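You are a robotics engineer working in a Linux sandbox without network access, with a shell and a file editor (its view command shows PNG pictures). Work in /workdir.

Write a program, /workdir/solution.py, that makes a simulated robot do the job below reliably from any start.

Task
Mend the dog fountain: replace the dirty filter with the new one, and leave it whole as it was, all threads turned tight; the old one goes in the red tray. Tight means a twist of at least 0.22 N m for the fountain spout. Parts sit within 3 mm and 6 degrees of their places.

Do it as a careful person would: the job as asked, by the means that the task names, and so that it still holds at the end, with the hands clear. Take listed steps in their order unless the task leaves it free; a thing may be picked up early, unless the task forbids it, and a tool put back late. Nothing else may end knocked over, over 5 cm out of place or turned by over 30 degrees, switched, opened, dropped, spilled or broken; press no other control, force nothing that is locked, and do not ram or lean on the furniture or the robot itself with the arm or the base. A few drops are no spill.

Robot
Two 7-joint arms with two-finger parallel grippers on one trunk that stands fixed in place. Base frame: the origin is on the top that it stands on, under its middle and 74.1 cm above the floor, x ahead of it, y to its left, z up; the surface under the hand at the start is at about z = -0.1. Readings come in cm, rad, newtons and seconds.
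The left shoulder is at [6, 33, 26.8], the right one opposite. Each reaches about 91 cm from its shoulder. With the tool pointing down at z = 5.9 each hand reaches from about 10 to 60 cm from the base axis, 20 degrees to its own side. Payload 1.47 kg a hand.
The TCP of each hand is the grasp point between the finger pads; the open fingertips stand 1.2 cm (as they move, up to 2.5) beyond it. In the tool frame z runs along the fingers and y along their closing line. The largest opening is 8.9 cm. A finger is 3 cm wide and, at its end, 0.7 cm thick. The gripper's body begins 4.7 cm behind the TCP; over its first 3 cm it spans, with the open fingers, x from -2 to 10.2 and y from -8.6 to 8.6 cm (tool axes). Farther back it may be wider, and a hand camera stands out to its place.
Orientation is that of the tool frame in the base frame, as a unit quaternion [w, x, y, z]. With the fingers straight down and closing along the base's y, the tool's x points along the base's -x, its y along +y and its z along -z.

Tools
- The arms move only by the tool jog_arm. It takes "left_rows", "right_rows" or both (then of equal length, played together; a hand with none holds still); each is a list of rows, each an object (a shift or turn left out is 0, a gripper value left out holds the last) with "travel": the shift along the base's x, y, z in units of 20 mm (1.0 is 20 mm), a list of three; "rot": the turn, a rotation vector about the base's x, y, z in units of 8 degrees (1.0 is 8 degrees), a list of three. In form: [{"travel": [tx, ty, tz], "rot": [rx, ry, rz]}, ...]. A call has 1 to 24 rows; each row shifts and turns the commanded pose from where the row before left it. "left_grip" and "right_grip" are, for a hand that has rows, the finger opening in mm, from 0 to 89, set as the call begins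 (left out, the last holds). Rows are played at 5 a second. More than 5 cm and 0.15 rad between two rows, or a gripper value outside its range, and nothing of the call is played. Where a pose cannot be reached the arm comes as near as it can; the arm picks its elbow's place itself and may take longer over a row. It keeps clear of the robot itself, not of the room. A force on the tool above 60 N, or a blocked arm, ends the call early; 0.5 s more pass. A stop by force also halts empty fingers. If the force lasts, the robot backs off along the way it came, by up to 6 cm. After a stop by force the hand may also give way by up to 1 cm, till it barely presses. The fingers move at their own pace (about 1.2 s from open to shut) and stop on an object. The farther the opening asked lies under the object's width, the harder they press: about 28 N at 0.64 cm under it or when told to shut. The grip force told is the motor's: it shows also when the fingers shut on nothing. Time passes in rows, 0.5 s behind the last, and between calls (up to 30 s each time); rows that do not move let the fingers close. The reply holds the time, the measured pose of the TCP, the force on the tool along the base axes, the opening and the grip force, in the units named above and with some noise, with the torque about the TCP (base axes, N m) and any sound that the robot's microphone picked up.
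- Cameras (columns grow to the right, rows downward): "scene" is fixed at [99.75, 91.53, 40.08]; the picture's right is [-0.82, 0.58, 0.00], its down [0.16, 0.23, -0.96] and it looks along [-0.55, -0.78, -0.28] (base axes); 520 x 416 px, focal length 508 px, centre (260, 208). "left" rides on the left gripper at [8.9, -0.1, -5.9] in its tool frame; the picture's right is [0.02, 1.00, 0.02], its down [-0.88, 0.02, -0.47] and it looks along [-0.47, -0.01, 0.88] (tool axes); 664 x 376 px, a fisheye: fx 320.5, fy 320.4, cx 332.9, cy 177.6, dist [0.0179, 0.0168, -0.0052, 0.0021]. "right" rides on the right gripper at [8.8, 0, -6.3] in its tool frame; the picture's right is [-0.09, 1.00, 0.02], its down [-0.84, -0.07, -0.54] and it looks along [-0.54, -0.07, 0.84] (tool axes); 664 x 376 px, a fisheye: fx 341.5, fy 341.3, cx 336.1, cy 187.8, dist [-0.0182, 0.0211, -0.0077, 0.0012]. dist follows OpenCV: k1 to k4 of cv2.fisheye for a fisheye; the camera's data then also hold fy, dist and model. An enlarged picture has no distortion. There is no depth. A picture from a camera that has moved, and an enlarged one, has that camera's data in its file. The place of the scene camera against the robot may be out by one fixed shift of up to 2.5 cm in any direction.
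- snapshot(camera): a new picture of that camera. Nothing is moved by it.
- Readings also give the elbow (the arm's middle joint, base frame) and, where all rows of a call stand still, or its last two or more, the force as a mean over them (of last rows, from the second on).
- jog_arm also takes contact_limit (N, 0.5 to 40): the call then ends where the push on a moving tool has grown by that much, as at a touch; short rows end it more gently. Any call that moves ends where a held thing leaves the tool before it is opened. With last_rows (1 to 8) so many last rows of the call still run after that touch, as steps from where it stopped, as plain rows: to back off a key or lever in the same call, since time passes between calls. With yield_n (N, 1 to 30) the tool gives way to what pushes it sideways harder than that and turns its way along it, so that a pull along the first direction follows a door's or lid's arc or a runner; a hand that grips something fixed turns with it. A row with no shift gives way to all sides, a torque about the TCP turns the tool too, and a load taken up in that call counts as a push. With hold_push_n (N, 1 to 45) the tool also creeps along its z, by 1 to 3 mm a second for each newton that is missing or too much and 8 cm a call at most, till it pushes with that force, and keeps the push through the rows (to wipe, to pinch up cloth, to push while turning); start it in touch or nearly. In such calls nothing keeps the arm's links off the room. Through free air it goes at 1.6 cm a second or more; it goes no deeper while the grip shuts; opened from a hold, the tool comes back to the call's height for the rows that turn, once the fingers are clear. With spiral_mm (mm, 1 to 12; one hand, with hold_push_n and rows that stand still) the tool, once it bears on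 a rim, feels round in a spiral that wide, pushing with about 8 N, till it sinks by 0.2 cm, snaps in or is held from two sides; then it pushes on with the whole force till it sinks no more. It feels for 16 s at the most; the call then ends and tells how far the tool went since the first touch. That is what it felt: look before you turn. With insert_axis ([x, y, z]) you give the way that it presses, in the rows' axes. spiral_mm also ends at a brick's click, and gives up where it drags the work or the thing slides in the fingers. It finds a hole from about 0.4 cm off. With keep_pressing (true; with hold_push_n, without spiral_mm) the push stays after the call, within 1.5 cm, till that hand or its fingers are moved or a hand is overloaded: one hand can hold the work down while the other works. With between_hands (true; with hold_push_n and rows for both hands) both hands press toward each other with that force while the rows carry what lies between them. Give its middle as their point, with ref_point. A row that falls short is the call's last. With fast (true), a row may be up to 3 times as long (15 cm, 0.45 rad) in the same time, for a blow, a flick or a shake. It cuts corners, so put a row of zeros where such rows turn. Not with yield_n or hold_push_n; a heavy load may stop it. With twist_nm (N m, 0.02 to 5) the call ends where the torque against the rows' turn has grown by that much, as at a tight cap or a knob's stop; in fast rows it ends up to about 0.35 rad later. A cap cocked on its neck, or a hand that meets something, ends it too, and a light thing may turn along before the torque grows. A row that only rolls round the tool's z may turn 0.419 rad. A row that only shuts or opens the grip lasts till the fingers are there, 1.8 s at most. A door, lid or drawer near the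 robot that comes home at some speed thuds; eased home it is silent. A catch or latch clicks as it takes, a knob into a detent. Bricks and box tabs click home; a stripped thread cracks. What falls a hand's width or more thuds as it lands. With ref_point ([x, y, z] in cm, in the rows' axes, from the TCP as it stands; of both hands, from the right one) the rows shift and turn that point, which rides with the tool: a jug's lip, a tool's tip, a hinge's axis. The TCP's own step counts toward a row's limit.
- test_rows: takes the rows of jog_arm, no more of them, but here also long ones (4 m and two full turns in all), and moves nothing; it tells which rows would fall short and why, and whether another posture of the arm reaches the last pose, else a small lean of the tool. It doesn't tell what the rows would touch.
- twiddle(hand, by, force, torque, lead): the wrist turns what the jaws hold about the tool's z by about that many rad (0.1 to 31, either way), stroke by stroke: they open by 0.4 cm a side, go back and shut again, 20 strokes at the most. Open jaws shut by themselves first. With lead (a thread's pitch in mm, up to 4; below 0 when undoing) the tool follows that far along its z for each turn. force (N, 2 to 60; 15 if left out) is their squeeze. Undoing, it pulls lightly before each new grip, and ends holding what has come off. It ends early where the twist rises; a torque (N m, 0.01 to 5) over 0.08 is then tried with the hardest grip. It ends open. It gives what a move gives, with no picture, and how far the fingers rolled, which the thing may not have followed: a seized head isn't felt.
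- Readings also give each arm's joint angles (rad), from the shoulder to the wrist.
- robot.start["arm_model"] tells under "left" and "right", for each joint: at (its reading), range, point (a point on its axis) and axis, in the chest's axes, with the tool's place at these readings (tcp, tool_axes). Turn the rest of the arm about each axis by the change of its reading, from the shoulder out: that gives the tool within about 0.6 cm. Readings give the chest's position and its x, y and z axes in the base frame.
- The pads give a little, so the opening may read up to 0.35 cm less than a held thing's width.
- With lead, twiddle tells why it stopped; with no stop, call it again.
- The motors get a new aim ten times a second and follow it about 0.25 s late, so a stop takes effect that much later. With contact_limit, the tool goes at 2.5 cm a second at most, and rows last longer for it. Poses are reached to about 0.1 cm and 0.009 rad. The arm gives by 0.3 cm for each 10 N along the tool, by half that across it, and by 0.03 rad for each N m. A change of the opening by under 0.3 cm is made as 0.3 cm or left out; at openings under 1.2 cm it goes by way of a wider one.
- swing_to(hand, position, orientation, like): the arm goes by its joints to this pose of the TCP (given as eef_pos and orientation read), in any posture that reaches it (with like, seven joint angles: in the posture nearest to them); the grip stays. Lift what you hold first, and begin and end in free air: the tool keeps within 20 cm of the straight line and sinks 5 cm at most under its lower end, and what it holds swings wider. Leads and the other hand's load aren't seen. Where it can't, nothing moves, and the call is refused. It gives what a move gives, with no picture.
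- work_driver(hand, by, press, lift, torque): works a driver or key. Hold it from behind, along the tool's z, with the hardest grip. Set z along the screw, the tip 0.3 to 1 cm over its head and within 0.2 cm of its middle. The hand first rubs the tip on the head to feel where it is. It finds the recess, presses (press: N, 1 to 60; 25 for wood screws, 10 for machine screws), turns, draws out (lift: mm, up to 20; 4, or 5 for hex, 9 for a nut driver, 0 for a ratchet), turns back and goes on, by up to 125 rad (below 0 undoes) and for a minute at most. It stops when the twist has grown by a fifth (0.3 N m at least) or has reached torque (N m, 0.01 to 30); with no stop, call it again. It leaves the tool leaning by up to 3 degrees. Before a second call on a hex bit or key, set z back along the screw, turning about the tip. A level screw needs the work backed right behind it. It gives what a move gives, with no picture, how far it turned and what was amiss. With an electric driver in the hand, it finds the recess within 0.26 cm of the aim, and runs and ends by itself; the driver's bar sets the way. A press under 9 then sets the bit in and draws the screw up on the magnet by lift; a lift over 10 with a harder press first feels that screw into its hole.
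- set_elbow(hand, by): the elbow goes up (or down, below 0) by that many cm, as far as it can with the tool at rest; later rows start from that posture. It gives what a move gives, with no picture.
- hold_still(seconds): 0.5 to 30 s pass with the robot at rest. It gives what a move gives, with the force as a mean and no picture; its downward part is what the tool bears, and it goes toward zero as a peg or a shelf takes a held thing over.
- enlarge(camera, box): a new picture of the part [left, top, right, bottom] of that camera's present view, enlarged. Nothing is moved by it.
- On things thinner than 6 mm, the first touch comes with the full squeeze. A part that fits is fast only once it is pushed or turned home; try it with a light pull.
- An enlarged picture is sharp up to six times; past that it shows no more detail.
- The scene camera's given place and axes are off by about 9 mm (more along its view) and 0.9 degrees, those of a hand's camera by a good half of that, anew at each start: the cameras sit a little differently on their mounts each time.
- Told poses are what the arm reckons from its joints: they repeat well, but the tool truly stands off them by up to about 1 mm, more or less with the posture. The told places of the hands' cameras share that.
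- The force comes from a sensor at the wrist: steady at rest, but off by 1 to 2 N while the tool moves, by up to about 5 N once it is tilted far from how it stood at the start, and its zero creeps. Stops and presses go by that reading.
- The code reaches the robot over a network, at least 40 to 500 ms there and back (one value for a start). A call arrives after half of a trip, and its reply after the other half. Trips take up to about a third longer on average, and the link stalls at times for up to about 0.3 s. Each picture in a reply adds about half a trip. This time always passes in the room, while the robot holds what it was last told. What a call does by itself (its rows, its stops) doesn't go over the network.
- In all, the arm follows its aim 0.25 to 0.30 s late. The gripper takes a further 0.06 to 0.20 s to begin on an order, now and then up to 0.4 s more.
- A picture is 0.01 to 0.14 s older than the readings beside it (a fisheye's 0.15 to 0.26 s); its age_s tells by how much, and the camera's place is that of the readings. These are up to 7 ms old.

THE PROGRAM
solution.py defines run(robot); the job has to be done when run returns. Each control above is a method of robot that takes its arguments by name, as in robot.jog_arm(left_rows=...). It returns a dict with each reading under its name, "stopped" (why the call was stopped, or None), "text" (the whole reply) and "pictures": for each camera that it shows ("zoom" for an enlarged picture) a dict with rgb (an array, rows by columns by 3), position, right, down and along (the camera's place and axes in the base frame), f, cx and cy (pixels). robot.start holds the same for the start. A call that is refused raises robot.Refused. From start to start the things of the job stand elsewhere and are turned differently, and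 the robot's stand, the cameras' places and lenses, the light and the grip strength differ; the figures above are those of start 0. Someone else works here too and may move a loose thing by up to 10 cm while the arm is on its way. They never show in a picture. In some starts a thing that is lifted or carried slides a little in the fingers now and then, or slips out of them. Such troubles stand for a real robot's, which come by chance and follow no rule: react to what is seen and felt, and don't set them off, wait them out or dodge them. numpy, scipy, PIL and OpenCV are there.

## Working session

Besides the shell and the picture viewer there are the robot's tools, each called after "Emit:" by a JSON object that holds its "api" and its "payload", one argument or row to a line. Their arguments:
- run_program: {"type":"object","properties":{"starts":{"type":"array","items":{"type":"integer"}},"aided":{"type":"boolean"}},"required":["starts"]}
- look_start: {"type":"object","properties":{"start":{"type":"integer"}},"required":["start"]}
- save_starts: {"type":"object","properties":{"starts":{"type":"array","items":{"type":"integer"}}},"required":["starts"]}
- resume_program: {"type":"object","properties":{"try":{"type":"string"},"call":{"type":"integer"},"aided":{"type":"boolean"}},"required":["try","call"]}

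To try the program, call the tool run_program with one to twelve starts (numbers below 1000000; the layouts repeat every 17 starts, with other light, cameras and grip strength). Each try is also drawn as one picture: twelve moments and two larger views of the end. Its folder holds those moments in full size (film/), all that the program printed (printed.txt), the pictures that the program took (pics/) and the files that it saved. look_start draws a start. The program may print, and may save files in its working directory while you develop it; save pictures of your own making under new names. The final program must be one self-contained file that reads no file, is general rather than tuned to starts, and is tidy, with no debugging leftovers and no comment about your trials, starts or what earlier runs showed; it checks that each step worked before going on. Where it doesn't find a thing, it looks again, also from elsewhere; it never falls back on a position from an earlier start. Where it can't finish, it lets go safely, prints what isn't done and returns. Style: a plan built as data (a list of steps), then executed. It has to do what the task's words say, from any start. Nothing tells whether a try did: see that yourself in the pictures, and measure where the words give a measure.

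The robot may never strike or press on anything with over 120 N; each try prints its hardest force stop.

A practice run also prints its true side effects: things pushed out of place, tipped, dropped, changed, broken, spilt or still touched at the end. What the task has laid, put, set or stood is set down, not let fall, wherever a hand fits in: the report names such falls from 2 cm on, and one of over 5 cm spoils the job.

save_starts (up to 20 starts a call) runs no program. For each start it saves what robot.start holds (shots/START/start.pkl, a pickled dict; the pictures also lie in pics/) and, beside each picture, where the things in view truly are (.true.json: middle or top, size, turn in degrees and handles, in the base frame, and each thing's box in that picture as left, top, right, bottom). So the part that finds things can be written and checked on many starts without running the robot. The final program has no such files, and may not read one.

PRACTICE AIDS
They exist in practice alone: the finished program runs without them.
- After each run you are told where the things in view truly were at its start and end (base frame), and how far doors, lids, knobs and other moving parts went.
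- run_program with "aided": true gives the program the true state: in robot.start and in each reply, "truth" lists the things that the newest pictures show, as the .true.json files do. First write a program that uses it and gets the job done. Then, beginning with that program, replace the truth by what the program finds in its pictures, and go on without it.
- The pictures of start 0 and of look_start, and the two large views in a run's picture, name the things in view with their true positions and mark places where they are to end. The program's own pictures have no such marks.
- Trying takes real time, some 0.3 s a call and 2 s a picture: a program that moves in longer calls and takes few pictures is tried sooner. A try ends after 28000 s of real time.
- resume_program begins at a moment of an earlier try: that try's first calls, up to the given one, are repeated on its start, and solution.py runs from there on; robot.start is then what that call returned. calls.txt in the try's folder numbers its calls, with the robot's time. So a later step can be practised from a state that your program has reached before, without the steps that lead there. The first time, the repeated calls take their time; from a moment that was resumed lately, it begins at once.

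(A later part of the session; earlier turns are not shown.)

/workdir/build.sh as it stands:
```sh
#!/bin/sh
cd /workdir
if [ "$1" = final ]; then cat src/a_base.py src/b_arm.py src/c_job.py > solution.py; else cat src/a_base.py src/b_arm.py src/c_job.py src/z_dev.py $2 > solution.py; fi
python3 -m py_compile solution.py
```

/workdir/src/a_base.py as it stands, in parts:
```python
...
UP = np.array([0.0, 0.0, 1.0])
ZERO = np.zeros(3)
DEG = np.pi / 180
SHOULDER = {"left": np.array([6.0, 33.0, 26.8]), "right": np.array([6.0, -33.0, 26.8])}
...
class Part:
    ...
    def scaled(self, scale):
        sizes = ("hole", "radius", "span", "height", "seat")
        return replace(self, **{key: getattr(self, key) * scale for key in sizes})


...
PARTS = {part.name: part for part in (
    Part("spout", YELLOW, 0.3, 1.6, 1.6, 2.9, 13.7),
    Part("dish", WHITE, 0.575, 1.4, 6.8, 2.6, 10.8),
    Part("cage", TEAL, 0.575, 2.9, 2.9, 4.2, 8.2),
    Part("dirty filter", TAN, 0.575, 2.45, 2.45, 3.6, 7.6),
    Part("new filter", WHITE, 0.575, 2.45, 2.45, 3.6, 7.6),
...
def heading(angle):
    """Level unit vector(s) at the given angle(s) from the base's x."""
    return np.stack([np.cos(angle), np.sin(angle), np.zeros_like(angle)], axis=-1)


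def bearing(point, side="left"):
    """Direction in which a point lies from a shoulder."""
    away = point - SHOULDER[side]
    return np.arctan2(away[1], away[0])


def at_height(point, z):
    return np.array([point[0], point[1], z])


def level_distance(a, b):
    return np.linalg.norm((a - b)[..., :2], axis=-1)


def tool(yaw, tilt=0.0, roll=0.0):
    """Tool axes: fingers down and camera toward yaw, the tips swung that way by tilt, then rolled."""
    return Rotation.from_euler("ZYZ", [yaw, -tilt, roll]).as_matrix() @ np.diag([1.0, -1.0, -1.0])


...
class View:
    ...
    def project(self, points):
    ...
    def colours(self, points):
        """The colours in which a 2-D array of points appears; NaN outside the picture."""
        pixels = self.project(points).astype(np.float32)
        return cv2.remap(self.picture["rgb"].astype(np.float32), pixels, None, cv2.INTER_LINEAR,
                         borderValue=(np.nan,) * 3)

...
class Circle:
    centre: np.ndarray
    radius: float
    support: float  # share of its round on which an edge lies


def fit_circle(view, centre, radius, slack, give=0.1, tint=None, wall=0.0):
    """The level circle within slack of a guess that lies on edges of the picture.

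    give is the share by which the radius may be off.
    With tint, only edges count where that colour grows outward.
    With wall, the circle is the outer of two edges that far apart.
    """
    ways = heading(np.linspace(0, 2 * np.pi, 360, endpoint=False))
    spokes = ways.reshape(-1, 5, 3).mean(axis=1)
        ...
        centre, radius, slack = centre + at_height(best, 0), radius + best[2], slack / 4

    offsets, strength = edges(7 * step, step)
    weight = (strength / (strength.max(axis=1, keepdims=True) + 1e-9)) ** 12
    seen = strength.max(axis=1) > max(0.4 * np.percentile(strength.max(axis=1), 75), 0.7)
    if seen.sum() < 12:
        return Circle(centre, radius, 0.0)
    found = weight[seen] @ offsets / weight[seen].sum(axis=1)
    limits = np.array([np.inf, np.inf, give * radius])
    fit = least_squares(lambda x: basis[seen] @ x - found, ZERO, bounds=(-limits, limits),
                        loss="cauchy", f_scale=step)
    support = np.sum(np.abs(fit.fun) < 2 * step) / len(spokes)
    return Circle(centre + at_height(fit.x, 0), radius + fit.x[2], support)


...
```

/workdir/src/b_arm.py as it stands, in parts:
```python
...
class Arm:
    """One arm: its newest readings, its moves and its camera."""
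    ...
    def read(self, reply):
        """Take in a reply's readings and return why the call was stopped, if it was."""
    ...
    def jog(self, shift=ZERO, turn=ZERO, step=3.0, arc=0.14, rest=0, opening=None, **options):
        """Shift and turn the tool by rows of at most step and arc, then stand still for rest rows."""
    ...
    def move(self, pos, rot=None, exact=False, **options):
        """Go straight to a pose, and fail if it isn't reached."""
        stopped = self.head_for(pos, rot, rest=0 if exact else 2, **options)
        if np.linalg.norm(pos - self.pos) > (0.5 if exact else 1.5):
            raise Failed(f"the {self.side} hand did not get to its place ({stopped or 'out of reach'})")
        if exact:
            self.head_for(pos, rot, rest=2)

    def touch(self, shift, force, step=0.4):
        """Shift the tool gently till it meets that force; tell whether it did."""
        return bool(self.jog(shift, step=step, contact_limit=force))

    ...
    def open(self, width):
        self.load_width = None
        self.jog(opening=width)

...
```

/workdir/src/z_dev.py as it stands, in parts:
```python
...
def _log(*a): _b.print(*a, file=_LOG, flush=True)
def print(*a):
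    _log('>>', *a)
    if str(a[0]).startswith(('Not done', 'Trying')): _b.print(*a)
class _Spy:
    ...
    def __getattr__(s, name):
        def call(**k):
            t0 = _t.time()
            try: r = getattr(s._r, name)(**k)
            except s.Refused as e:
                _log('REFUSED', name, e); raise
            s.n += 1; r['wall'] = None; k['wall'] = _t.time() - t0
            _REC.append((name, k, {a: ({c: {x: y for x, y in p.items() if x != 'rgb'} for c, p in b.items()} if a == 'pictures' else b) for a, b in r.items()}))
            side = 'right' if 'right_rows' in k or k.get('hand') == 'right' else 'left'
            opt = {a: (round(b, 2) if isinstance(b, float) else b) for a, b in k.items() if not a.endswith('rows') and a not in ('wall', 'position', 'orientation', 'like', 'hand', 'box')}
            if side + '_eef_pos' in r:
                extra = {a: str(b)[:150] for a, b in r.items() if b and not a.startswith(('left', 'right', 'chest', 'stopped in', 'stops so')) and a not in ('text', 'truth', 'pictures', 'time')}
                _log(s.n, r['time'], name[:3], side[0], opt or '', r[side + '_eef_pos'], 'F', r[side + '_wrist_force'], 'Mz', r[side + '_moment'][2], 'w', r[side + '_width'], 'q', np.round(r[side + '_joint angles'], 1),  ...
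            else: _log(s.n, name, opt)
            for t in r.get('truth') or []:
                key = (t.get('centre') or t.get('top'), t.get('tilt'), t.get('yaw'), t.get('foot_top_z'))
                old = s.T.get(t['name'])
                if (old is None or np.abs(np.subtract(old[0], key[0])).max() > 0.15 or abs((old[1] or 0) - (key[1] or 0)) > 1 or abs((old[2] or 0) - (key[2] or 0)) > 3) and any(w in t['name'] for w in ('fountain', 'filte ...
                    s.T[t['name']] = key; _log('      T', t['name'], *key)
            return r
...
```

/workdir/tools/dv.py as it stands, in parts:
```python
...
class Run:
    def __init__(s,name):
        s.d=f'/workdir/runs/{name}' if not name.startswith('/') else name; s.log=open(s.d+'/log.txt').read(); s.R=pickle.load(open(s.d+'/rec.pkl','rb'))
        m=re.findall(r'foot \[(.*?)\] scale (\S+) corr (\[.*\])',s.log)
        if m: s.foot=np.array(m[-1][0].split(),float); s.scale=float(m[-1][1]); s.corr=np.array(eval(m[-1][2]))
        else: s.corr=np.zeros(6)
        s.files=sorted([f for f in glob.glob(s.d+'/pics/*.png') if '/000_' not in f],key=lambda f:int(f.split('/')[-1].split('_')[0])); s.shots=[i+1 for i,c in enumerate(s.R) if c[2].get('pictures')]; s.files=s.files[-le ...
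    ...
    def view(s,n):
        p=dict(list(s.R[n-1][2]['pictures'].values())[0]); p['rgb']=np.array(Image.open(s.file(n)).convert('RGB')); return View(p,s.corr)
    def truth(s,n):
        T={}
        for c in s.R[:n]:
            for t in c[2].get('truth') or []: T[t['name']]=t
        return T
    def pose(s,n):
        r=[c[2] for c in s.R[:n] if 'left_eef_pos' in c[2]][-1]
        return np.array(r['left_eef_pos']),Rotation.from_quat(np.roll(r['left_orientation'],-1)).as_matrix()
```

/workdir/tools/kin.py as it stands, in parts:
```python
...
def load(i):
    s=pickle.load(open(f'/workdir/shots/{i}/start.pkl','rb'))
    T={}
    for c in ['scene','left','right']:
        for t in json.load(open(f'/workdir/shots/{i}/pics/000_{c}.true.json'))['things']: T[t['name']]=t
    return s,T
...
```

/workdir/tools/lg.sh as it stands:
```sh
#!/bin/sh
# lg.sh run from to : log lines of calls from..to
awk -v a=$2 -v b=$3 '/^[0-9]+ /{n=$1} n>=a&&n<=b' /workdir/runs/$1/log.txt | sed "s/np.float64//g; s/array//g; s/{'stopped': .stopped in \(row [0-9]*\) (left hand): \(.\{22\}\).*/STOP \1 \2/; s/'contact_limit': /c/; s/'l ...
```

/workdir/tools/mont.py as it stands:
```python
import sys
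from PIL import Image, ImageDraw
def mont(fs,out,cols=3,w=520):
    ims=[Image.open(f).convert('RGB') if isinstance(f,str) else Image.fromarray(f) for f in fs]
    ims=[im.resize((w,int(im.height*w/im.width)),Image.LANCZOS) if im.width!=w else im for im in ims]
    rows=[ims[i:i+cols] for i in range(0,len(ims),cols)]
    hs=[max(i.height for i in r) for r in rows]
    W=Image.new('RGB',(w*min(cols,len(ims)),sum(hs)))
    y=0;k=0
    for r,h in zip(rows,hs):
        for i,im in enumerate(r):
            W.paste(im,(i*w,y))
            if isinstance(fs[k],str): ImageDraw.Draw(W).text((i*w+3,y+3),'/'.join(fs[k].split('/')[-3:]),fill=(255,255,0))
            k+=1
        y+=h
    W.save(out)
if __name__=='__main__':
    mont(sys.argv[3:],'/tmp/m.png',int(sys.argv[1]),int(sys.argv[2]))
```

View /tmp/m.png

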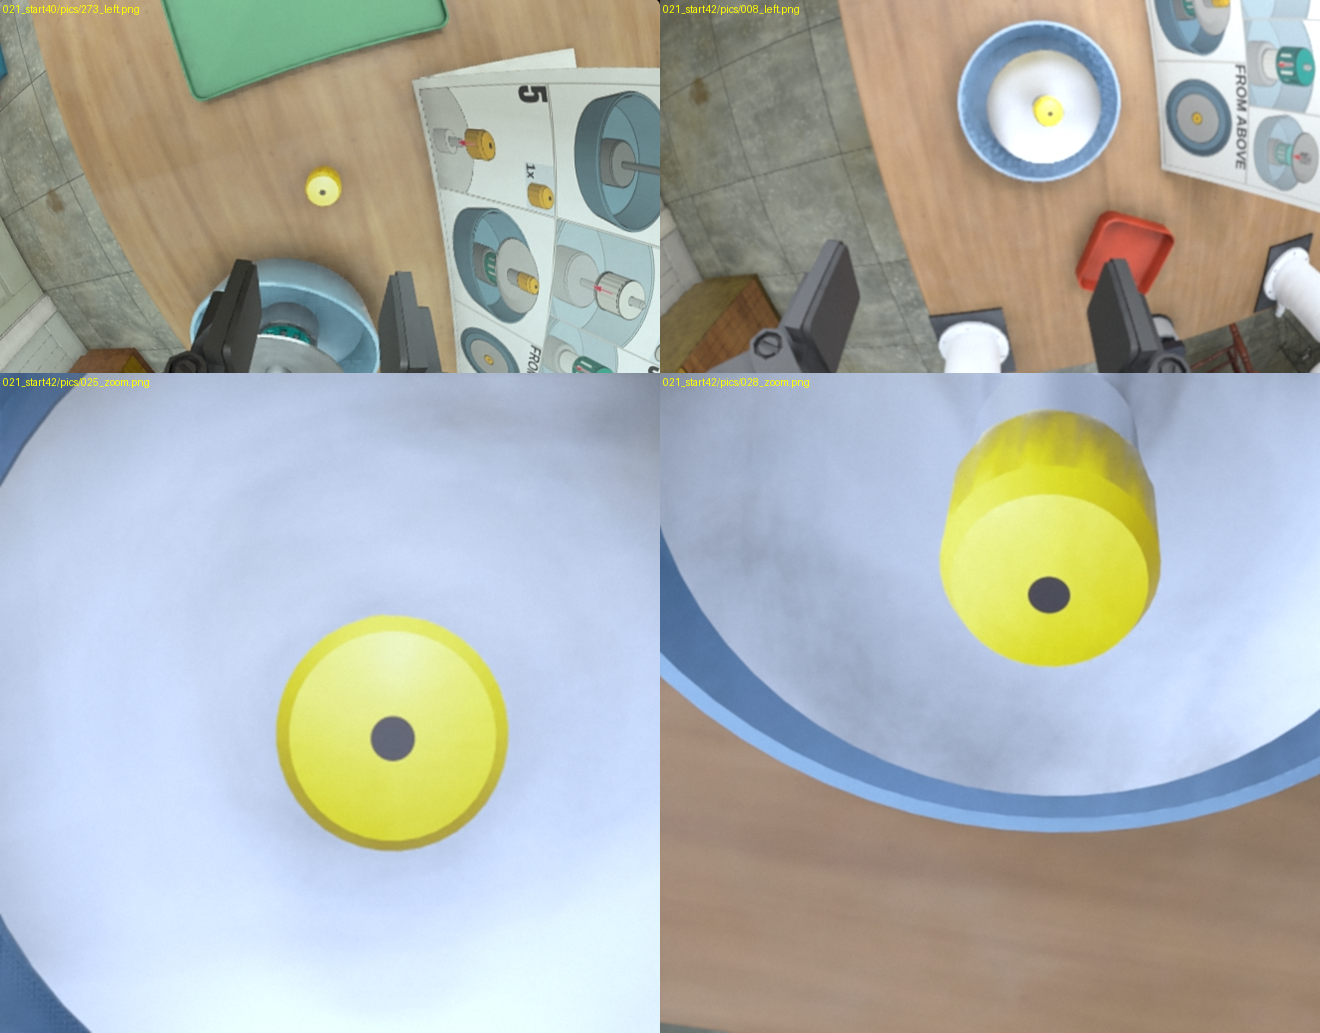

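```bash
cd /workdir && cat exp/lib.py | head -40; ls exp; grep -n "foot.*corr \[" runs/021_start46/log.txt runs/021_start43/log.txt; python3 - <<'E'
import pickle
R=pickle.load(open('runs/021_start43/rec.pkl','rb'))
print(R[225][2]['text'][:900]); print([k for k in R[225][2]])
E
```

```text
import numpy as np, cv2, pickle
from scipy.spatial.transform import Rotation as Rot
np.set_printoptions(precision=2,suppress=True,linewidth=200)
SH=np.array([6,33,26.8])
def Rq(q): return Rot.from_quat([q[1],q[2],q[3],q[0]]).as_matrix()
def qR(R):
    x,y,z,w=Rot.from_matrix(R).as_quat(); return [float(w),float(x),float(y),float(z)]
def tool(yaw,tilt=0):
    return (Rot.from_euler('z',yaw)*Rot.from_euler('y',-tilt)).as_matrix()@np.diag([1,-1,-1.])
def bearing(p): return np.arctan2(p[1]-SH[1],p[0]-SH[0])
def project(c,P):
    d=np.atleast_2d(P)-c['position']; x,y,z=d@c['right'],d@c['down'],d@c['along']
    if c.get('model')=='fisheye':
        r=np.hypot(x,y)+1e-12; th=np.arctan2(r,z);k=c['dist']
        t=th*(1+k[0]*th**2+k[1]*th**4+k[2]*th**6+k[3]*th**8)
        return np.c_[c['cx']+c['f']*t*x/r,c['cy']+c['fy']*t*y/r]
    return np.c_[c['cx']+c['f']*x/z,c['cy']+c['f']*y/z]
class H:
    def __init__(s,robot,n='left'):
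        s.n=n; s.r=robot; s.T={}; s.st={}
        s.up(robot.start)
        if s.n+'_eef_pos' not in s.st: s.up(robot.hold_still(seconds=0.5))
    def up(s,r,tag=None):
        for t in r.get('truth',[]) or []: s.T[t['name']]=t
        if s.n+'_eef_pos' in r:
            s.st=r; s.p=np.array(r[s.n+'_eef_pos']); s.R=Rq(r[s.n+'_orientation'])
            if tag:
                extra={k:str(v)[:110] for k,v in r.items() if not k.startswith(('stopped in','left_','right_','chest','left joints')) and k not in('text','truth','pictures','time') and v is not None}
                print(tag,'t',r['time'],s.p,'F',r[s.n+'_wrist_force'],'M',r[s.n+'_moment'],'w',r[s.n+'_width'],r[s.n+'_grasp_force'],'q',np.array(r[s.n+'_joint angles']),extra or '')
        return r
    def rows(s,p,R,step=2.5,rstep=0.12):
        d=np.array(p,float)-s.p; w=Rot.from_matrix(R@s.R.T).as_rotvec() if R is not None else np.zeros(3)
        n=int(max(1,np.ceil(np.linalg.norm(d)/step),np.ceil(np.linalg.norm(w)/rstep)))
        return [{'travel':(d/n/2).tolist(),'rot':(np.degrees(w)/n/8).tolist()}]*n
    def move(s,p,R=None,step=2.5,grip=None,tag='move',still=0,**k):
        rows=s.rows(p,R,step)+[{}]*still
        if grip is not None: k[s.n+'_grip']=float(grip)
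        for i in range(0,len(rows),24):
            r=s.up(s.r.jog_arm(**{s.n+'_rows':rows[i:i+24]},**k),tag)
            if r['stopped']: break
e1.py
e10.py
e11.py
e2.py
e3.py
e4.py
e5.py
e6.py
e7.py
e8.py
e9.py
lib.py
runs/021_start46/log.txt:37:   foot [54.53 16.39 -0.43] scale 1.063 corr [-0.17905, 0.25874, -0.57888, -0.0045, -0.00947, 0.00236]
runs/021_start43/log.txt:36:   foot [49.18 14.86 -0.09] scale 1.074 corr [-0.22918, -0.28916, 0.16308, 0.00264, 0.00421, -0.01184]
time: 431.4
left_eef_pos: [48.18, 15.07, 11.79]
left_orientation: [0.0, 0.979, -0.203, 0.006]
left_wrist_force: [-3.0, -6.0, 8.8]
left_mean force: [-0.13, -0.73, 6.14]
left_moment: [-0.09, -0.03, 0.0]
left_width: 2.92
left_grasp_force: 27.5
left_joint angles: [0.311, 0.108, 0.093, 2.257, -0.016, 0.764, 0.005]
left_elbow: [13.79, 30.0, 55.4]
right_eef_pos: [32.0, -16.97, 43.02]
right_orientation: [-0.114, 0.866, -0.484, 0.064]
right_wrist_force: [0.0, -0.5, 0.2]
right_mean force: [0.01, -0.49, 0.22]
right_moment: [0.07, -0.01, 0.01]
right_width: 2.52
right_grasp_force: 0.1
right_joint angles: [0.51, -0.738, 0.024, 2.155, 0.021, 1.463, 1.548]
right_elbow: [-7.9, -40.59, 52.01]
left joints allow a turn about the tool's z of: [3.142, -2.967]
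the left tool went since the first touch: [-0.66, 0.24, -0.18]
chest position: [0.01, -0.0, 26.79]
chest axes: [[1.0, 0.0, 0.0001], [0.0, 1.0, 0.0001], 
['stopped', 'text', 'time', 'left_eef_pos', 'left_orientation', 'left_wrist_force', 'left_mean force', 'left_moment', 'left_width', 'left_grasp_force', 'left_joint angles', 'left_elbow', 'right_eef_pos', 'right_orientation', 'right_wrist_force', 'right_mean force', 'right_moment', 'right_width', 'right_grasp_force', 'right_joint angles', 'right_elbow', "left joints allow a turn about the tool's z of", 'the left tool went since the first touch', 'chest position', 'chest axes', 'stops so far', 'truth', 'pictures', 'wall']
```

```bash
cd /workdir && cat > exp/e12.py <<'E'

def run(robot):
    spy = _Spy(robot); spy.start = dict(spy.hold_still(seconds=0.5)); pic = spy.snapshot(camera='left')['pictures']['left']; spy.start['pictures'] = {'left': pic, 'right': pic}
    arm = Arm(spy, 'left'); p0, r0 = arm.pos, arm.rot
    def bowl(): return np.array([*spy.T['fountain bowl'][0][:2], 0])
    b0 = bowl()
    try:
        if arm.width > 4.5: trials = [((0, 0), dict(yield_n=1.5))]
        else: trials = [(o, m) for o in ((0, 0), (0.2, 0), (0, -0.3)) for m in ({}, dict(yield_n=1.5))]
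        for off, mode in trials:
            print('TRIAL', off, mode)
            arm.move(p0 + bowl() - b0 + np.array([*off, 0]), r0, exact=True)
            for f in (6, 12):
                arm.jog(rest=2, hold_push_n=f, insert_axis=[0, 0, -1], **mode)
                print('went', arm.pos - p0, 'turn', Rotation.from_matrix(arm.rot @ r0.T).as_rotvec() / DEG)
            if len(trials) > 1:
                if arm.touch((p0[2] - arm.pos[2]) * UP, 8): print('stuck'); arm.touch((p0[2] - arm.pos[2]) * UP, 8)
    except Exception: _log(_tb.format_exc())
E
./build.sh dev exp/e12.py
```

```text
(no output)
```

Emit:
{"api": "resume_program", "payload": {
  "try": "021_start43",
  "call": 248,
  "aided": true
}}

```text
start 43: the program ran to its end; ended at 503 s after 32 calls; force stops 1, the hardest at 60 N; side effects: fountain spout is still touched; picture: runs/022_start43/film.png
truly, at the start (base frame, cm): fountain bowl middle [49.3, 14.8, 6.9], turned 146.0 degrees; new filter middle [85.0, -1.6, 2.3], turned 176.0 degrees; filter cage middle [49.3, 14.8, 6.6], turned 146.0 degrees; drinking dish middle [49.3, 14.8, 10.2], turned 146.0 degrees; fountain spout middle [49.3, 14.8, 13.3], turned -113.0 degrees; dirty filter middle [49.3, 14.8, 6.2], turned 146.0 degrees; fountain scrap top [17.0, 7.6, 0.3], turned 170.0 degrees; dog fountain leaflet middle [49.0, -18.9, 13.2], turned 166.0 degrees; red tray middle [17.0, 7.6, 1.7], turned 170.0 degrees; yellow t-shirt middle [51.7, -41.7, 3.1], its own corners (two of the hem, then the upper outer ends) [[52.6, -33.8, 0.1], [52.2, -41.1, 0.1], [41.1, -44.8, 0.1], [60.2, -37.6, 0.1]], the middle of its top edge [48.0, -49.5, 0.5], 20% lying open
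truly, at the end (base frame, cm): fountain bowl middle [48.2, 15.0, 6.9], turned 147.0 degrees; new filter middle [48.2, 15.0, 6.3], turned 174.0 degrees; filter cage middle [48.3, 15.1, 6.6], turned 149.0 degrees; drinking dish middle [48.2, 15.1, 10.2], turned 172.0 degrees; fountain spout middle [48.4, 14.7, 15.8], turned -6.0 degrees; dirty filter middle [17.2, 7.5, 2.3], turned 98.0 degrees; fountain scrap top [17.0, 7.6, 0.3], turned 170.0 degrees; dog fountain leaflet middle [49.0, -18.9, 13.2], turned 166.0 degrees; red tray middle [17.0, 7.6, 1.7], turned 170.0 degrees
```

```bash
cd /workdir; tools/lg.sh 022_start43 3 40 | grep -v "T filter cage\|T drinking\|T new" | sed "s/'insert_axis': \[0 0 -1\]//; s/hold_push_n/P/" | cut -c1-190
```

```text
3 465.6 jog l  [48.19 15.03 18.04] F [-0.4 -0.5 0.3] w 3.4 
4 466.9 jog l  [48.19 15.03 18.04] F [-0.3 -0.7 0.3] w 3.4 
5 468.2 jog l {'P': 6 } [48.14 14.97 17.21] F [-0.4 -0.4 0.7] w 3.4 
      T fountain spout [48.3 15.0 15.6] 0 -3.0 [14.0 17.2]
>> went [-0.05 -0.06 -0.83] turn [0. 0. 0.]
6 469.5 jog l {'P': 12 } [48.13 15.05 16.13] F [-2.8 0.2 1.6] w 3.4 
      T fountain spout [48.3 15.0 14.5] 0 -3.0 [12.9 16.1]
>> went [-0.06  0.02 -1.91] turn [0.05 0.22 0.  ]
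7 471.2 jog l {c8} [48.18 15.04 18.08] F [-0.1 -0.5 0.4] w 3.4 
      T fountain spout [48.4 15.0 16.5] 0 -3.0 [14.9 18.0]
>> TRIAL (0 0) {'yield_n': 1.5}
8 472.0 jog l  [48.18 15.05 17.98] F [0.0 -0.6 0.3] w 3.4 
      T fountain spout [48.4 15.0 16.3] 0 -3.0 [14.8 17.9]
9 473.6 jog l  [48.2 14.95 18.06] F [0.3 -0.5 0.8] w 3.4 
10 474.8 jog l {'P': 6  'yield_n': 1.5} [48.24 14.97 17.33] F [-0.4 -0.6 0.5] w 3.4 
      T fountain spout [48.4 15.0 15.7] 0 -3.0 [14.1 17.3]
>> went [ 0.05 -0.06 -0.71] turn [0. 0. 0.]
11 476.1 jog l {'P': 12  'yield_n': 1.5} [48.17 14.99 16.13] F [-0.5 0.3 0.4] w 3.4 
      T fountain spout [48.3 15.0 14.5] 3 -3.0 [12.8 16.2]
>> went [-0.02 -0.04 -1.91] turn [0.02 0.11 0.  ]
12 477.8 jog l {c8} [48.16 14.97 18.05] F [-0.2 -0.5 0.2] w 3.4 
      T fountain spout [48.3 15.0 16.4] 3 -3.0 [14.7 18.1]
>> TRIAL (0.2 0) {}
13 478.6 jog l  [48.38 15.12 18.02] F [-0.2 -0.2 0.1] w 3.4 
      T fountain spout [48.6 15.1 16.4] 3 -3.0 [14.7 18.1]
14 479.9 jog l  [48.39 15.02 17.99] F [-0.1 -0.2 0.4] w 3.4 
15 481.2 jog l {'P': 6 } [48.43 15.0 17.3] F [-0.1 -0.8 0.4] w 3.4 
      T fountain spout [48.6 15.0 15.7] 3 -4.0 [14.0 17.3]
>> went [ 0.24 -0.03 -0.74] turn [0. 0. 0.]
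16 482.5 jog l {'P': 12 } [48.57 14.91 16.9] F [-1.8 -0.2 10.1] w 3.4 
      T fountain spout [48.8 14.9 15.3] 8 -5.0 [13.4 17.2]
>> went [ 0.38 -0.12 -1.14] turn [-0.14 -0.09 -0.  ]
17 483.8 jog l {c8} [48.39 14.99 17.32] F [-0.2 -0.7 0.4] w 3.4 
      T fountain spout [48.6 15.0 15.7] 9 -5.0 [13.8 17.6]
>> TRIAL (0.2 0) {'yield_n': 1.5}
18 484.6 jog l  [48.38 15.01 18.09] F [-0.2 -0.6 0.1] w 3.4 
      T fountain spout [48.5 15.0 16.5] 9 -5.0 [14.6 18.4]
19 485.9 jog l  [48.48 15.03 18.08] F [-0.3 -0.4 0.0] w 3.4 
20 487.2 jog l {'P': 6  'yield_n': 1.5} [48.43 15.0 17.29] F [0.2 -0.4 0.6] w 3.4 
      T fountain spout [48.6 15.0 15.7] 9 -5.0 [13.8 17.6]
>> went [ 0.24 -0.03 -0.75] turn [0. 0. 0.]
21 488.5 jog l {'P': 12  'yield_n': 1.5} [48.39 14.9 16.71] F [-4.9 -0.7 10.6] w 3.4 
      T fountain spout [48.6 14.9 15.1] 9 -6.0 [13.2 17.0]
>> went [ 0.2  -0.13 -1.33] turn [-0.09  0.14 -0.11]
22 490.0 jog l {c8} [48.43 15.09 17.53] F [0.3 -0.5 0.7] w 3.4 
      T fountain spout [48.6 15.1 15.9] 9 -6.0 [14.1 17.8]
>> TRIAL (0 -0.3) {}
23 490.9 jog l  [48.17 14.68 17.98] F [-0.2 -0.4 0.2] w 3.4 
      T fountain spout [48.3 14.7 16.4] 9 -5.0 [14.5 18.3]
24 492.2 jog l  [48.19 14.71 18.08] F [-0.4 -0.6 0.5] w 3.4 
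25 493.6 jog l {'P': 6 } [48.18 14.66 17.31] F [-0.1 -0.8 0.9] w 3.4 
      T fountain spout [48.3 14.7 15.7] 9 -6.0 [13.8 17.6]
>> went [-0.01 -0.37 -0.73] turn [0.41 0.27 0.  ]
26 494.9 jog l {'P': 12 } [48.35 14.74 16.81] F [-2.0 1.8 9.9] w 3.4 
      T fountain spout [48.5 14.8 15.2] 9 -5.0 [13.3 17.1]
>> went [ 0.16 -0.29 -1.23] turn [0.61 0.11 0.  ]
27 496.4 jog l {c8} [48.2 14.7 17.48] F [-0.2 -0.7 0.0] w 3.4 
      T fountain spout [48.4 14.7 15.9] 9 -6.0 [14.0 17.8]
>> TRIAL (0 -0.3) {'yield_n': 1.5}
28 497.2 jog l  [48.2 14.76 18.14] F [-0.2 -0.6 0.4] w 3.4 
      T fountain spout [48.4 14.7 16.5] 9 -6.0 [14.6 18.4]
29 498.5 jog l  [48.18 14.75 17.98] F [-0.2 -0.5 0.6] w 3.4 
30 499.8 jog l {'P': 6  'yield_n': 1.5} [48.22 14.73 17.22] F [0.2 -0.5 0.1] w 3.4 
      T fountain spout [48.4 14.7 15.6] 9 -6.0 [13.7 17.5]
>> went [ 0.03 -0.3  -0.82] turn [-0.2   0.16 -0.  ]
31 501.1 jog l {'P': 12  'yield_n': 1.5} [48.33 14.81 16.74] F [-3.3 2.7 11.3] w 3.4 
      T fountain spout [48.5 14.8 15.2] 9 -6.0 [13.3 17.1]
>> went [ 0.14 -0.22 -1.3 ] turn [ 0.18 -0.27 -0.22]
32 502.6 jog l {c8} [48.19 14.75 17.42] F [-0.2 -0.7 -0.1] w 3.4 
      T fountain spout [48.4 14.7 15.8] 9 -6.0 [13.9 17.7]
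```

Emit:
{"api": "resume_program", "payload": {
  "try": "021_start46",
  "call": 172,
  "aided": true
}}

```text
start 46: the program ran to its end; ended at 361 s after 6 calls; force stops 0; side effects: fountain filter is still touched; picture: runs/023_start46/film.png
truly, at the start (base frame, cm): fountain bowl middle [54.5, 16.4, 6.4], turned 168.0 degrees; new filter middle [88.5, 5.5, 1.9], turned 30.0 degrees; filter cage middle [54.5, 16.4, 6.1], turned 168.0 degrees; drinking dish middle [54.5, 16.4, 9.7], turned 168.0 degrees; fountain spout middle [54.5, 16.4, 12.8], turned 108.0 degrees; dirty filter middle [54.5, 16.4, 5.8], turned 168.0 degrees; fountain scrap top [20.3, 7.5, 0.0], turned 162.0 degrees; dog fountain leaflet middle [55.5, -8.5, 12.9], turned 176.0 degrees; red tray middle [20.3, 7.5, 1.3], turned 162.0 degrees
truly, at the end (base frame, cm): fountain bowl middle [54.2, 16.4, 6.4], turned 169.0 degrees; new filter middle [54.5, 15.7, 15.1], turned 28.0 degrees; filter cage middle [34.9, 10.0, 1.8], turned 150.0 degrees; drinking dish middle [33.8, 28.0, 1.0], turned -160.0 degrees; fountain spout middle [70.9, 27.9, 1.1], turned -114.0 degrees; dirty filter middle [20.4, 7.6, 1.9], turned 110.0 degrees; fountain scrap top [20.3, 7.5, 0.0], turned 162.0 degrees; dog fountain leaflet middle [55.5, -8.5, 12.9], turned 176.0 degrees; red tray middle [20.3, 7.5, 1.3], turned 162.0 degrees; green parts tray middle [92.2, 8.1, 0.2], turned -176.0 degrees
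```

```bash
cd /workdir; tools/lg.sh 023_start46 1 40 q | grep -v "T filter cage\|T drinking\|tray\|scrap\|leaflet" | sed "s/'insert_axis': \[0 0 -1\]//; s/hold_push_n/P/" | cut -c1-190; for r in runs/021_*; do echo $r $(grep -h ">> short" $r/log.txt | awk '{printf "%s%.2f ", substr($3,1,1), $NF}'); done
```

```text
1 355.3 hol l {'seconds': 0.5} [53.16 16.5 18.16] F [-0.4 -2.0 -1.0] w 5.08 q [ 0.2 -0.1  0.1  2.7 -0.1 -0.2  0.1] 
      T fountain bowl [54.2 16.4 6.4] 0 169.0 [-0.4 13.2]
      T new filter [54.3 16.1 16.0] 0 29.0 [14.1 18.0]
      T fountain spout [70.9 27.9 1.1] 0 -114.0 [-0.4 2.7]
      T dirty filter [20.4 7.6 1.9] 0 110.0 [0.0 3.8]
2 snapshot {'camera': 'left'}
      T new filter [54.4 16.4 16.1] 0 29.0 [14.2 18.0]
>> TRIAL (0 0) {'yield_n': 1.5}
3 356.8 jog l  [53.33 16.92 18.24] F [0.8 1.4 -0.2] w 5.08 q [ 0.2 -0.1  0.1  2.7 -0.1 -0.2  0.1] 
4 358.3 jog l  [52.98 15.97 18.04] F [-0.7 -2.2 -1.5] w 5.08 q [ 0.2 -0.1  0.1  2.7 -0.1 -0.2  0.1] 
      T new filter [54.1 15.5 15.9] 0 28.0 [14.0 17.8]
5 359.7 jog l {'P': 6  'yield_n': 1.5} [53.15 16.23 17.31] F [0.5 -0.7 -0.6] w 5.08 q [ 0.2 -0.   0.1  2.7 -0.  -0.2  0. ] 
      T new filter [54.3 15.8 15.2] 0 29.0 [13.3 17.1]
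>> went [-0.01 -0.27 -0.85] turn [-0.02  0.   -0.25]
6 361.1 jog l {'P': 12  'yield_n': 1.5} [53.33 16.07 17.19] F [-0.7 -0.9 10.9] w 5.08 q [ 0.2 -0.   0.2  2.7  0.  -0.2 -0. ] 
      T new filter [54.4 15.7 15.1] 2 28.0 [13.1 17.1]
>> went [ 0.17 -0.43 -0.97] turn [-0.26 -0.99 -0.41]
runs/021_start35
runs/021_start36 n8.15 n8.15 n-0.09 d-0.08 s1.50 s1.51 s0.33
runs/021_start38 n8.99 n0.32 c0.07 d0.01 s0.73
runs/021_start39 n0.37 c0.10 d0.05 s0.60
runs/021_start40 n0.04 c0.08 d0.04
runs/021_start41 n-0.05 d0.01 s1.65 s0.58
runs/021_start42
runs/021_start43 n-0.22 c-0.00 d0.47 d0.48 d-0.45 s1.93 s1.91 s0.53
runs/021_start44 n8.31 n8.30 n0.09 d0.14 s0.78
runs/021_start46 n9.25 n9.00 n8.66 n8.50 n8.33
runs/021_start47 n-0.07 d0.00 s1.65 s1.60 s0.37
runs/021_start48 n-0.05 d-0.08 s1.86 s1.85 s0.49
```

```bash
cd /workdir && cat > /tmp/a.py <<'E'
exec(open('/workdir/tools/dv.py').read())
N={'spout':'fountain spout','dish':'drinking dish','cage':'filter cage','new filter':'new filter'}
A=[]
for d in sorted(glob.glob('/workdir/runs/021_*')):
    r=Run(d); L=r.log.replace('np.float64','').split('\n'); n=0; out=[]
    for i,l in enumerate(L):
        m=re.match(r'(\d+) ',l)
        if m: n=int(m.group(1))
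        if l.startswith('>> held'): held=np.array(re.search(r'\[(.*?)\]',l).group(1).split(),float); hr=float(re.search(r'radius=\((.*?)\)',l).group(1)); nh=n
        if l.startswith('== put_on_stem'): name=l[15:]
        if l.startswith('   foot'): foot=np.array(re.search(r'\[(.*?)\]',l).group(1).split(),float)
        if l.startswith('>> before'):
            bf=np.array(re.search(r'\[(.*?)\]',l).group(1).split(),float); br=float(re.search(r'radius=\((.*?)\)',l).group(1))
            T=r.truth(n-1); p,R=r.pose(n); Y=tool(bearing(foot))
            ep=np.mean([(np.array([*r.truth(k)[N[name]]['centre'][:2],r.truth(k)[N[name]]['foot_top_z'][1]])-r.pose(k)[0]-r.pose(k)[1]@held) for k in (n-1,n-2,n-3)],0)@Y
            eb=(np.array([*T['fountain bowl']['centre'][:2],T['fountain bowl']['foot_top_z'][0]])-foot)@Y
            print(d[-2:],name[:4],'part',ep,'bowl',eb,'rel',(ep-eb)[:2],'held',held,'drift',(bf-held)[:2],'r %.3f %.3f'%(hr/r.scale/PARTS[name].hole,br/hr)); A.append(np.r_[ep,eb,ep-eb])
A=np.array(A); print(A.mean(0),A.std(0))
E
python3 /tmp/a.py
```

```text
36 new  part [ 0.1  -0.04 -0.03] bowl [0.09 0.07 0.14] rel [ 0.01 -0.12] held [0.59 0.03 0.49] drift [0.02 0.04] r 1.009 0.996
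36 dish part [ 0.08 -0.06  0.02] bowl [-0.02  0.02  0.14] rel [ 0.09 -0.09] held [0.   0.04 1.01] drift [0. 0.] r 1.007 0.995
36 spou part [ 0.05 -0.04 -0.12] bowl [0.05 0.06 0.14] rel [-0.01 -0.1 ] held [0.04 0.03 0.24] drift [-0.33  0.04] r 0.999 1.028
38 new  part [-0.06 -0.03 -0.02] bowl [-0.14  0.02 -0.1 ] rel [ 0.08 -0.05] held [0.66 0.   0.39] drift [-0.02  0.01] r 0.995 1.002
38 cage part [-0.   -0.03 -0.01] bowl [-0.06  0.04 -0.1 ] rel [ 0.06 -0.06] held [ 0.01 -0.    0.21] drift [-0.01  0.03] r 0.995 1.004
38 dish part [-0.02 -0.04 -0.12] bowl [-0.03 -0.03 -0.1 ] rel [ 0.01 -0.  ] held [ 0.02 -0.01  0.82] drift [-0.05  0.01] r 0.997 1.008
38 spou part [-0.07 -0.05 -0.07] bowl [-0.03 -0.   -0.1 ] rel [-0.04 -0.05] held [0.01 0.01 0.2 ] drift [0.02 0.02] r 0.986 1.000
39 new  part [ 0.09  0.01 -0.14] bowl [-0.13 -0.01 -0.1 ] rel [0.22 0.02] held [0.44 0.01 0.27] drift [ 0.04 -0.01] r 1.008 0.997
39 cage part [ 0.03  0.03 -0.06] bowl [-0.    0.04 -0.1 ] rel [ 0.03 -0.01] held [-0.03 -0.02  0.13] drift [0.01 0.  ] r 0.995 0.995
39 dish part [ 0.02  0.02 -0.09] bowl [-0.07  0.05 -0.1 ] rel [ 0.09 -0.02] held [-0.02  0.    0.83] drift [0.   0.03] r 0.999 1.007
39 spou part [ 0.01  0.01 -0.03] bowl [-0.01  0.02 -0.1 ] rel [ 0.02 -0.01] held [0.07 0.   0.23] drift [-0.03 -0.  ] r 0.991 1.007
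40 new  part [ 0.01  0.05 -0.05] bowl [-0.11  0.05 -0.01] rel [ 0.12 -0.  ] held [ 0.79 -0.04  0.96] drift [0.   0.06] r 0.999 1.002
40 cage part [-0.04 -0.   -0.01] bowl [-0.02  0.1  -0.01] rel [-0.02 -0.1 ] held [ 0.1  -0.02  0.22] drift [-0.05  0.02] r 0.993 1.007
40 dish part [-0.03 -0.01 -0.04] bowl [-0.04  0.11 -0.01] rel [ 0.   -0.11] held [ 0.06 -0.    0.77] drift [-0.11 -0.01] r 0.996 1.017
41 new  part [-0.   -0.01 -0.08] bowl [-0.06  0.14  0.06] rel [ 0.06 -0.15] held [0.39 0.03 0.35] drift [-0.03 -0.03] r 1.004 1.003
41 dish part [-0.09  0.05 -0.07] bowl [-0.    0.13  0.06] rel [-0.09 -0.08] held [-0.06  0.    0.98] drift [0.01 0.03] r 0.995 1.004
41 spou part [-0.05  0.01  0.02] bowl [-0.05  0.09  0.06] rel [ 0.   -0.07] held [-0.03  0.01  0.27] drift [-0.05  0.02] r 0.991 1.004
43 new  part [ 0.1  -0.   -0.37] bowl [ 0.03  0.03 -0.09] rel [ 0.07 -0.03] held [ 0.59 -0.04  1.21] drift [-0.03  0.02] r 1.018 0.999
43 cage part [ 0.1  -0.01 -0.16] bowl [-0.03 -0.01 -0.09] rel [0.13 0.  ] held [-0.02 -0.02  0.34] drift [0. 0.] r 1.002 0.996
43 dish part [-0.1   0.01  0.26] bowl [ 0.06 -0.06 -0.09] rel [-0.16  0.07] held [ 0.15 -0.05  0.74] drift [0.32 0.  ] r 0.974 0.962
43 spou part [ 0.14 -0.05 -0.2 ] bowl [ 0.    0.03 -0.09] rel [ 0.13 -0.08] held [ 0.01 -0.01  0.24] drift [-0.04  0.01] r 1.001 1.008
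44 new  part [ 0.06  0.01 -0.1 ] bowl [-0.12  0.11 -0.09] rel [ 0.18 -0.1 ] held [0.62 0.01 0.42] drift [ 0.01 -0.03] r 1.001 1.000
44 dish part [-0.05  0.1   0.01] bowl [-0.02  0.11 -0.09] rel [-0.04 -0.01] held [ 0.09 -0.02  0.81] drift [-0.03 -0.02] r 0.985 1.003
44 spou part [0.01 0.04 0.05] bowl [-0.01  0.09 -0.09] rel [ 0.03 -0.05] held [-0.04 -0.01  0.18] drift [ 0.06 -0.02] r 0.985 0.994
46 new  part [ 0.03 -0.01  0.02] bowl [-0.19  0.06 -0.03] rel [ 0.22 -0.07] held [0.79 0.02 0.89] drift [0.01 0.15] r 0.990 0.999
47 new  part [ 0.04  0.05 -0.12] bowl [-0.02  0.09 -0.04] rel [ 0.06 -0.04] held [ 0.73 -0.03  0.9 ] drift [-0.02 -0.03] r 0.993 0.999
47 dish part [-0.    0.08 -0.09] bowl [ 0.04  0.05 -0.04] rel [-0.04  0.03] held [ 0.03 -0.01  0.88] drift [0.   0.03] r 0.986 1.003
47 spou part [ 0.12  0.07 -0.2 ] bowl [ 0.02  0.12 -0.04] rel [ 0.11 -0.05] held [-0.14  0.01  0.34] drift [-0.08 -0.01] r 0.993 1.004
48 new  part [-0.06  0.02 -0.12] bowl [-0.12  0.15  0.02] rel [ 0.05 -0.13] held [-0.04  0.03  0.28] drift [-0.05 -0.03] r 1.008 0.999
48 dish part [-0.08  0.03 -0.16] bowl [-0.11  0.2   0.02] rel [ 0.03 -0.17] held [-0.01  0.    1.  ] drift [-0.09 -0.04] r 1.006 1.009
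48 spou part [ 0.01  0.05 -0.04] bowl [-0.07  0.18  0.02] rel [ 0.09 -0.13] held [ 0.02 -0.    0.18] drift [0.04 0.03] r 0.999 0.995
[ 0.01  0.01 -0.07 -0.04  0.07 -0.03  0.05 -0.06 -0.04] [0.07 0.04 0.1  0.06 0.06 0.08 0.08 0.06 0.12]
```

```bash
cd /workdir && cat > exp/e13.py <<'E'

def run(robot):
    spy = _Spy(robot); spy.start = dict(spy.hold_still(seconds=0.5)); pic = spy.snapshot(camera='left')['pictures']['left']; spy.start['pictures'] = {'left': pic, 'right': pic}
    arm = Arm(spy, 'left'); p0, r0 = arm.pos, arm.rot
    def sway(tag):
        P = []
        for _ in range(7):
            arm.read(robot.hold_still(seconds=0.5)); P.append(arm.pos)
        _b.print(tag, arm.pos, 'ptp', np.ptp(P[:4], axis=0), np.ptp(P[3:], axis=0), np.round(arm.joints, 1))
    try:
        sway('start')
        b = bearing(p0)
        for yaw in (25, 50, 90):
            arm.move(p0 + UP, tool(b - yaw * DEG, 42 * DEG)); sway('yaw %d' % yaw)
        arm.move(p0 + 4 * UP, tool(b, 42 * DEG)); sway('back')
        for tilt in (30, 20, 10, 0):
            arm.move(p0 + 4 * UP, tool(b, tilt * DEG)); sway('tilt %d' % tilt)
        for r, z in ((80, 22), (72, 14), (70, 7)):
            arm.move(at_height(SHOULDER['left'] + r * heading(0.05), z), tool(0.05, 42 * DEG)); sway('r %d z %d' % (r, z))
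    except Exception: _b.print(_tb.format_exc()[-300:])
E
./build.sh dev exp/e13.py
```

```text
(no output)
```

Emit:
{"api": "resume_program", "payload": {
  "try": "021_start46",
  "call": 172,
  "aided": true
}}

```text
start 46: the program ran to its end; ended at 419 s after 42 calls; force stops 0; side effects: fountain filter is still touched; picture: runs/024_start46/film.png
truly, at the start (base frame, cm): fountain bowl middle [54.5, 16.4, 6.4], turned 168.0 degrees; new filter middle [88.5, 5.5, 1.9], turned 30.0 degrees; filter cage middle [54.5, 16.4, 6.1], turned 168.0 degrees; drinking dish middle [54.5, 16.4, 9.7], turned 168.0 degrees; fountain spout middle [54.5, 16.4, 12.8], turned 108.0 degrees; dirty filter middle [54.5, 16.4, 5.8], turned 168.0 degrees; fountain scrap top [20.3, 7.5, 0.0], turned 162.0 degrees; dog fountain leaflet middle [55.5, -8.5, 12.9], turned 176.0 degrees; red tray middle [20.3, 7.5, 1.3], turned 162.0 degrees
truly, at the end (base frame, cm): fountain bowl middle [54.2, 16.4, 6.4], turned 169.0 degrees; new filter middle [52.5, 15.4, 19.9], turned -72.0 degrees; filter cage middle [34.9, 10.0, 1.8], turned 150.0 degrees; drinking dish middle [33.8, 28.0, 1.0], turned -160.0 degrees; fountain spout middle [70.9, 27.9, 1.1], turned -114.0 degrees; dirty filter middle [20.4, 7.6, 1.9], turned 110.0 degrees; fountain scrap top [20.3, 7.5, 0.0], turned 162.0 degrees; dog fountain leaflet middle [55.5, -8.5, 12.9], turned 176.0 degrees; red tray middle [20.3, 7.5, 1.3], turned 162.0 degrees
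start [53.2  16.56 18.21] ptp [0.09 0.18 0.06] [0.18 0.49 0.12] [ 0.3 -0.1  0.   2.7 -0.1 -0.2  0.1]
yaw 25 [53.22 16.64 19.16] ptp [0.   0.   0.01] [0. 0. 0.] [-0.2  0.2  0.2  2.2 -2.  -0.5  1.4]
yaw 50 [53.15 16.53 19.18] ptp [0. 0. 0.] [0. 0. 0.] [-0.2  0.4  0.2  1.9 -2.3 -0.9  1.3]
yaw 90 [53.15 16.39 19.24] ptp [0.   0.01 0.  ] [0.   0.01 0.  ] [-0.1  0.9  0.2  1.1 -2.6 -1.4  1.1]
back [53.11 16.56 22.08] ptp [0. 0. 0.] [0. 0. 0.] [ 0.4  0.  -0.1  2.1 -3.1 -0.3  3.1]
le "solution.py", line 312, in jog
    stopped = self.read(self.robot.jog_arm(**{self.side + "_rows": rows[first:first + 24]}, **options))
  File "solution.py", line 301, in read
    raise Failed(f"the {self.side} hand can't get to its place")
<run_path>.Failed: the left hand can't get to its place
```

```bash
cd /workdir
python3 - <<'E'
s=open('/workdir/src/a_base.py').read()
s=s.replace("pixels = self.project(points).astype(np.float32)","pixels = (self.project(points) - 0.5).astype(np.float32)")
s=s.replace("""    support: float  # share of its round on which an edge lies
""","""    support: float  # share of its round on which an edge lies
    oval: float = 0.0  # by how much the radius is longer along the line of sight, and shorter across it
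""")
s=s.replace("def fit_circle(view, centre, radius, slack, give=0.1, tint=None, wall=0.0):","def fit_circle(view, centre, radius, slack, give=0.1, tint=None, wall=0.0, oval=1e-6):")
s=s.replace("""    limits = np.array([np.inf, np.inf, give * radius])
    fit = least_squares(lambda x: basis[seen] @ x - found, ZERO, bounds=(-limits, limits),
                        loss="cauchy", f_scale=step)
    support = np.sum(np.abs(fit.fun) < 2 * step) / len(spokes)
    return Circle(centre + at_height(fit.x, 0), radius + fit.x[2], support)""","""    along = spokes @ (view.eye - centre) / level_distance(view.eye, centre)
    basis = np.c_[basis, 2 * along ** 2 - 1]
    limits = np.array([np.inf, np.inf, give * radius, oval * radius])
    fit = least_squares(lambda x: basis[seen] @ x - found, np.zeros(4), bounds=(-limits, limits),
                        loss="cauchy", f_scale=step)
    support = np.sum(np.abs(fit.fun) < 2 * step) / len(spokes)
    return Circle(centre + at_height(fit.x, 0), radius + fit.x[2], support, fit.x[3])""")
open('/workdir/src/a_base.py','w').write(s)
E
cat > /tmp/a.py <<'E'
exec(open('/workdir/tools/dv.py').read())
N={'spout':'fountain spout','dish':'drinking dish','cage':'filter cage','new filter':'new filter'}
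def pose(v,top,part):
    h=fit_circle(v,top,part.hole,0.6,tint=(.5,.5,0),oval=.2)
    c=v.eye+(h.centre-v.eye)*part.hole/(h.radius-h.oval); phi=np.arctan2((v.eye-c)[2],level_distance(v.eye,c))
    return c,(np.arcsin(min(1,np.sin(phi)*(h.radius+h.oval)/(h.radius-h.oval)))-phi)/DEG,h.support
A={k:[] for k in N}
for d in sorted(glob.glob('/workdir/runs/021_*')):
    r=Run(d); L=r.log.replace('np.float64','').split('\n'); n=0; out=[]
    for i,l in enumerate(L):
        m=re.match(r'(\d+) ',l)
        if m: n=int(m.group(1))
        if l.startswith('>> held'): nh=n
        if l.startswith('== put_on_stem'): name=l[15:]
        if l.startswith('>> before'):
            part=PARTS[name].scaled(r.scale); o=[];row=[]
            for k in (nh-5,nh-2,nh,n):
                t=r.truth(k)[N[name]]; top=np.array([*t['centre'][:2],t['foot_top_z'][1]]); v=r.view(k); p,R=r.pose(k)
                c,a,s=pose(v,top,part); Y=tool(np.arctan2(R[1,0],R[0,0])); row+=[*((c-top)@Y),a]
                if k>=nh: o.append('%s %5.1f/%s'%((c-p)@R,a,t['tilt']))
            A[name].append(row)
            if d[-2:] in('36','43','40'): print(d[-2:],name[:4],*o)
for k,a in A.items(): print(k,'\n',np.mean(a,0),'\n',np.std(a,0))
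E
python3 /tmp/a.py
```

```text
36 new  [0.65 0.03 0.44]   0.2/0 [0.65 0.07 0.46]  -0.2/1
36 dish [0.04 0.04 0.98]   0.3/0 [0.02 0.04 0.99]  -0.0/0
36 spou [0.01 0.04 0.25]   0.1/0 [-0.02  0.06  0.05]  -0.3/0
40 new  [ 0.78 -0.03  0.96]  -0.1/0 [0.81 0.02 0.94]  -0.5/1
40 cage [ 0.02 -0.01  0.27]   0.1/0 [0.01 0.01 0.24]   0.3/0
40 dish [0.02 0.   0.8 ]   0.1/0 [ 0.02 -0.    0.71]   0.4/0
43 new  [ 0.74 -0.03  1.07]  -0.4/0 [ 0.69 -0.01  1.06]   0.2/0
43 cage [-0.02 -0.01  0.33]   0.1/0 [-0.04 -0.01  0.34]  -0.1/1
43 dish [-0.08 -0.04  0.91]   0.0/0 [-0.08 -0.04  1.18]  -0.1/0
43 spou [ 0.02 -0.    0.23]  -0.1/0 [0.02 0.01 0.2 ]   0.2/0
spout 
 [-0.11 -0.03  0.11 -0.07 -0.12 -0.01  0.07 -0.06 -0.1   0.01  0.07 -0.04 -0.08 -0.    0.08 -0.07] 
 [0.07 0.05 0.1  0.13 0.06 0.04 0.09 0.12 0.07 0.06 0.08 0.18 0.08 0.05 0.09 0.15]
dish 
 [-0.03 -0.01  0.03  0.09 -0.06 -0.    0.04  0.09 -0.04 -0.01  0.04  0.07 -0.03 -0.    0.09  0.27] 
 [0.07 0.06 0.08 0.13 0.1  0.06 0.06 0.15 0.08 0.04 0.07 0.14 0.06 0.04 0.1  0.21]
cage 
 [-0.01  0.03  0.03  0.05 -0.05  0.02  0.05 -0.03 -0.08  0.04  0.05  0.03 -0.06  0.05  0.09  0.07] 
 [0.05 0.07 0.05 0.07 0.04 0.05 0.07 0.03 0.05 0.04 0.06 0.05 0.05 0.04 0.03 0.18]
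new filter 
 [-0.04  0.01  0.05 -0.26 -0.04  0.01  0.06 -0.16 -0.04  0.01  0.06 -0.12 -0.03  0.    0.09 -0.14] 
 [0.06 0.05 0.1  0.38 0.04 0.05 0.11 0.5  0.05 0.06 0.11 0.5  0.05 0.04 0.08 0.29]
```

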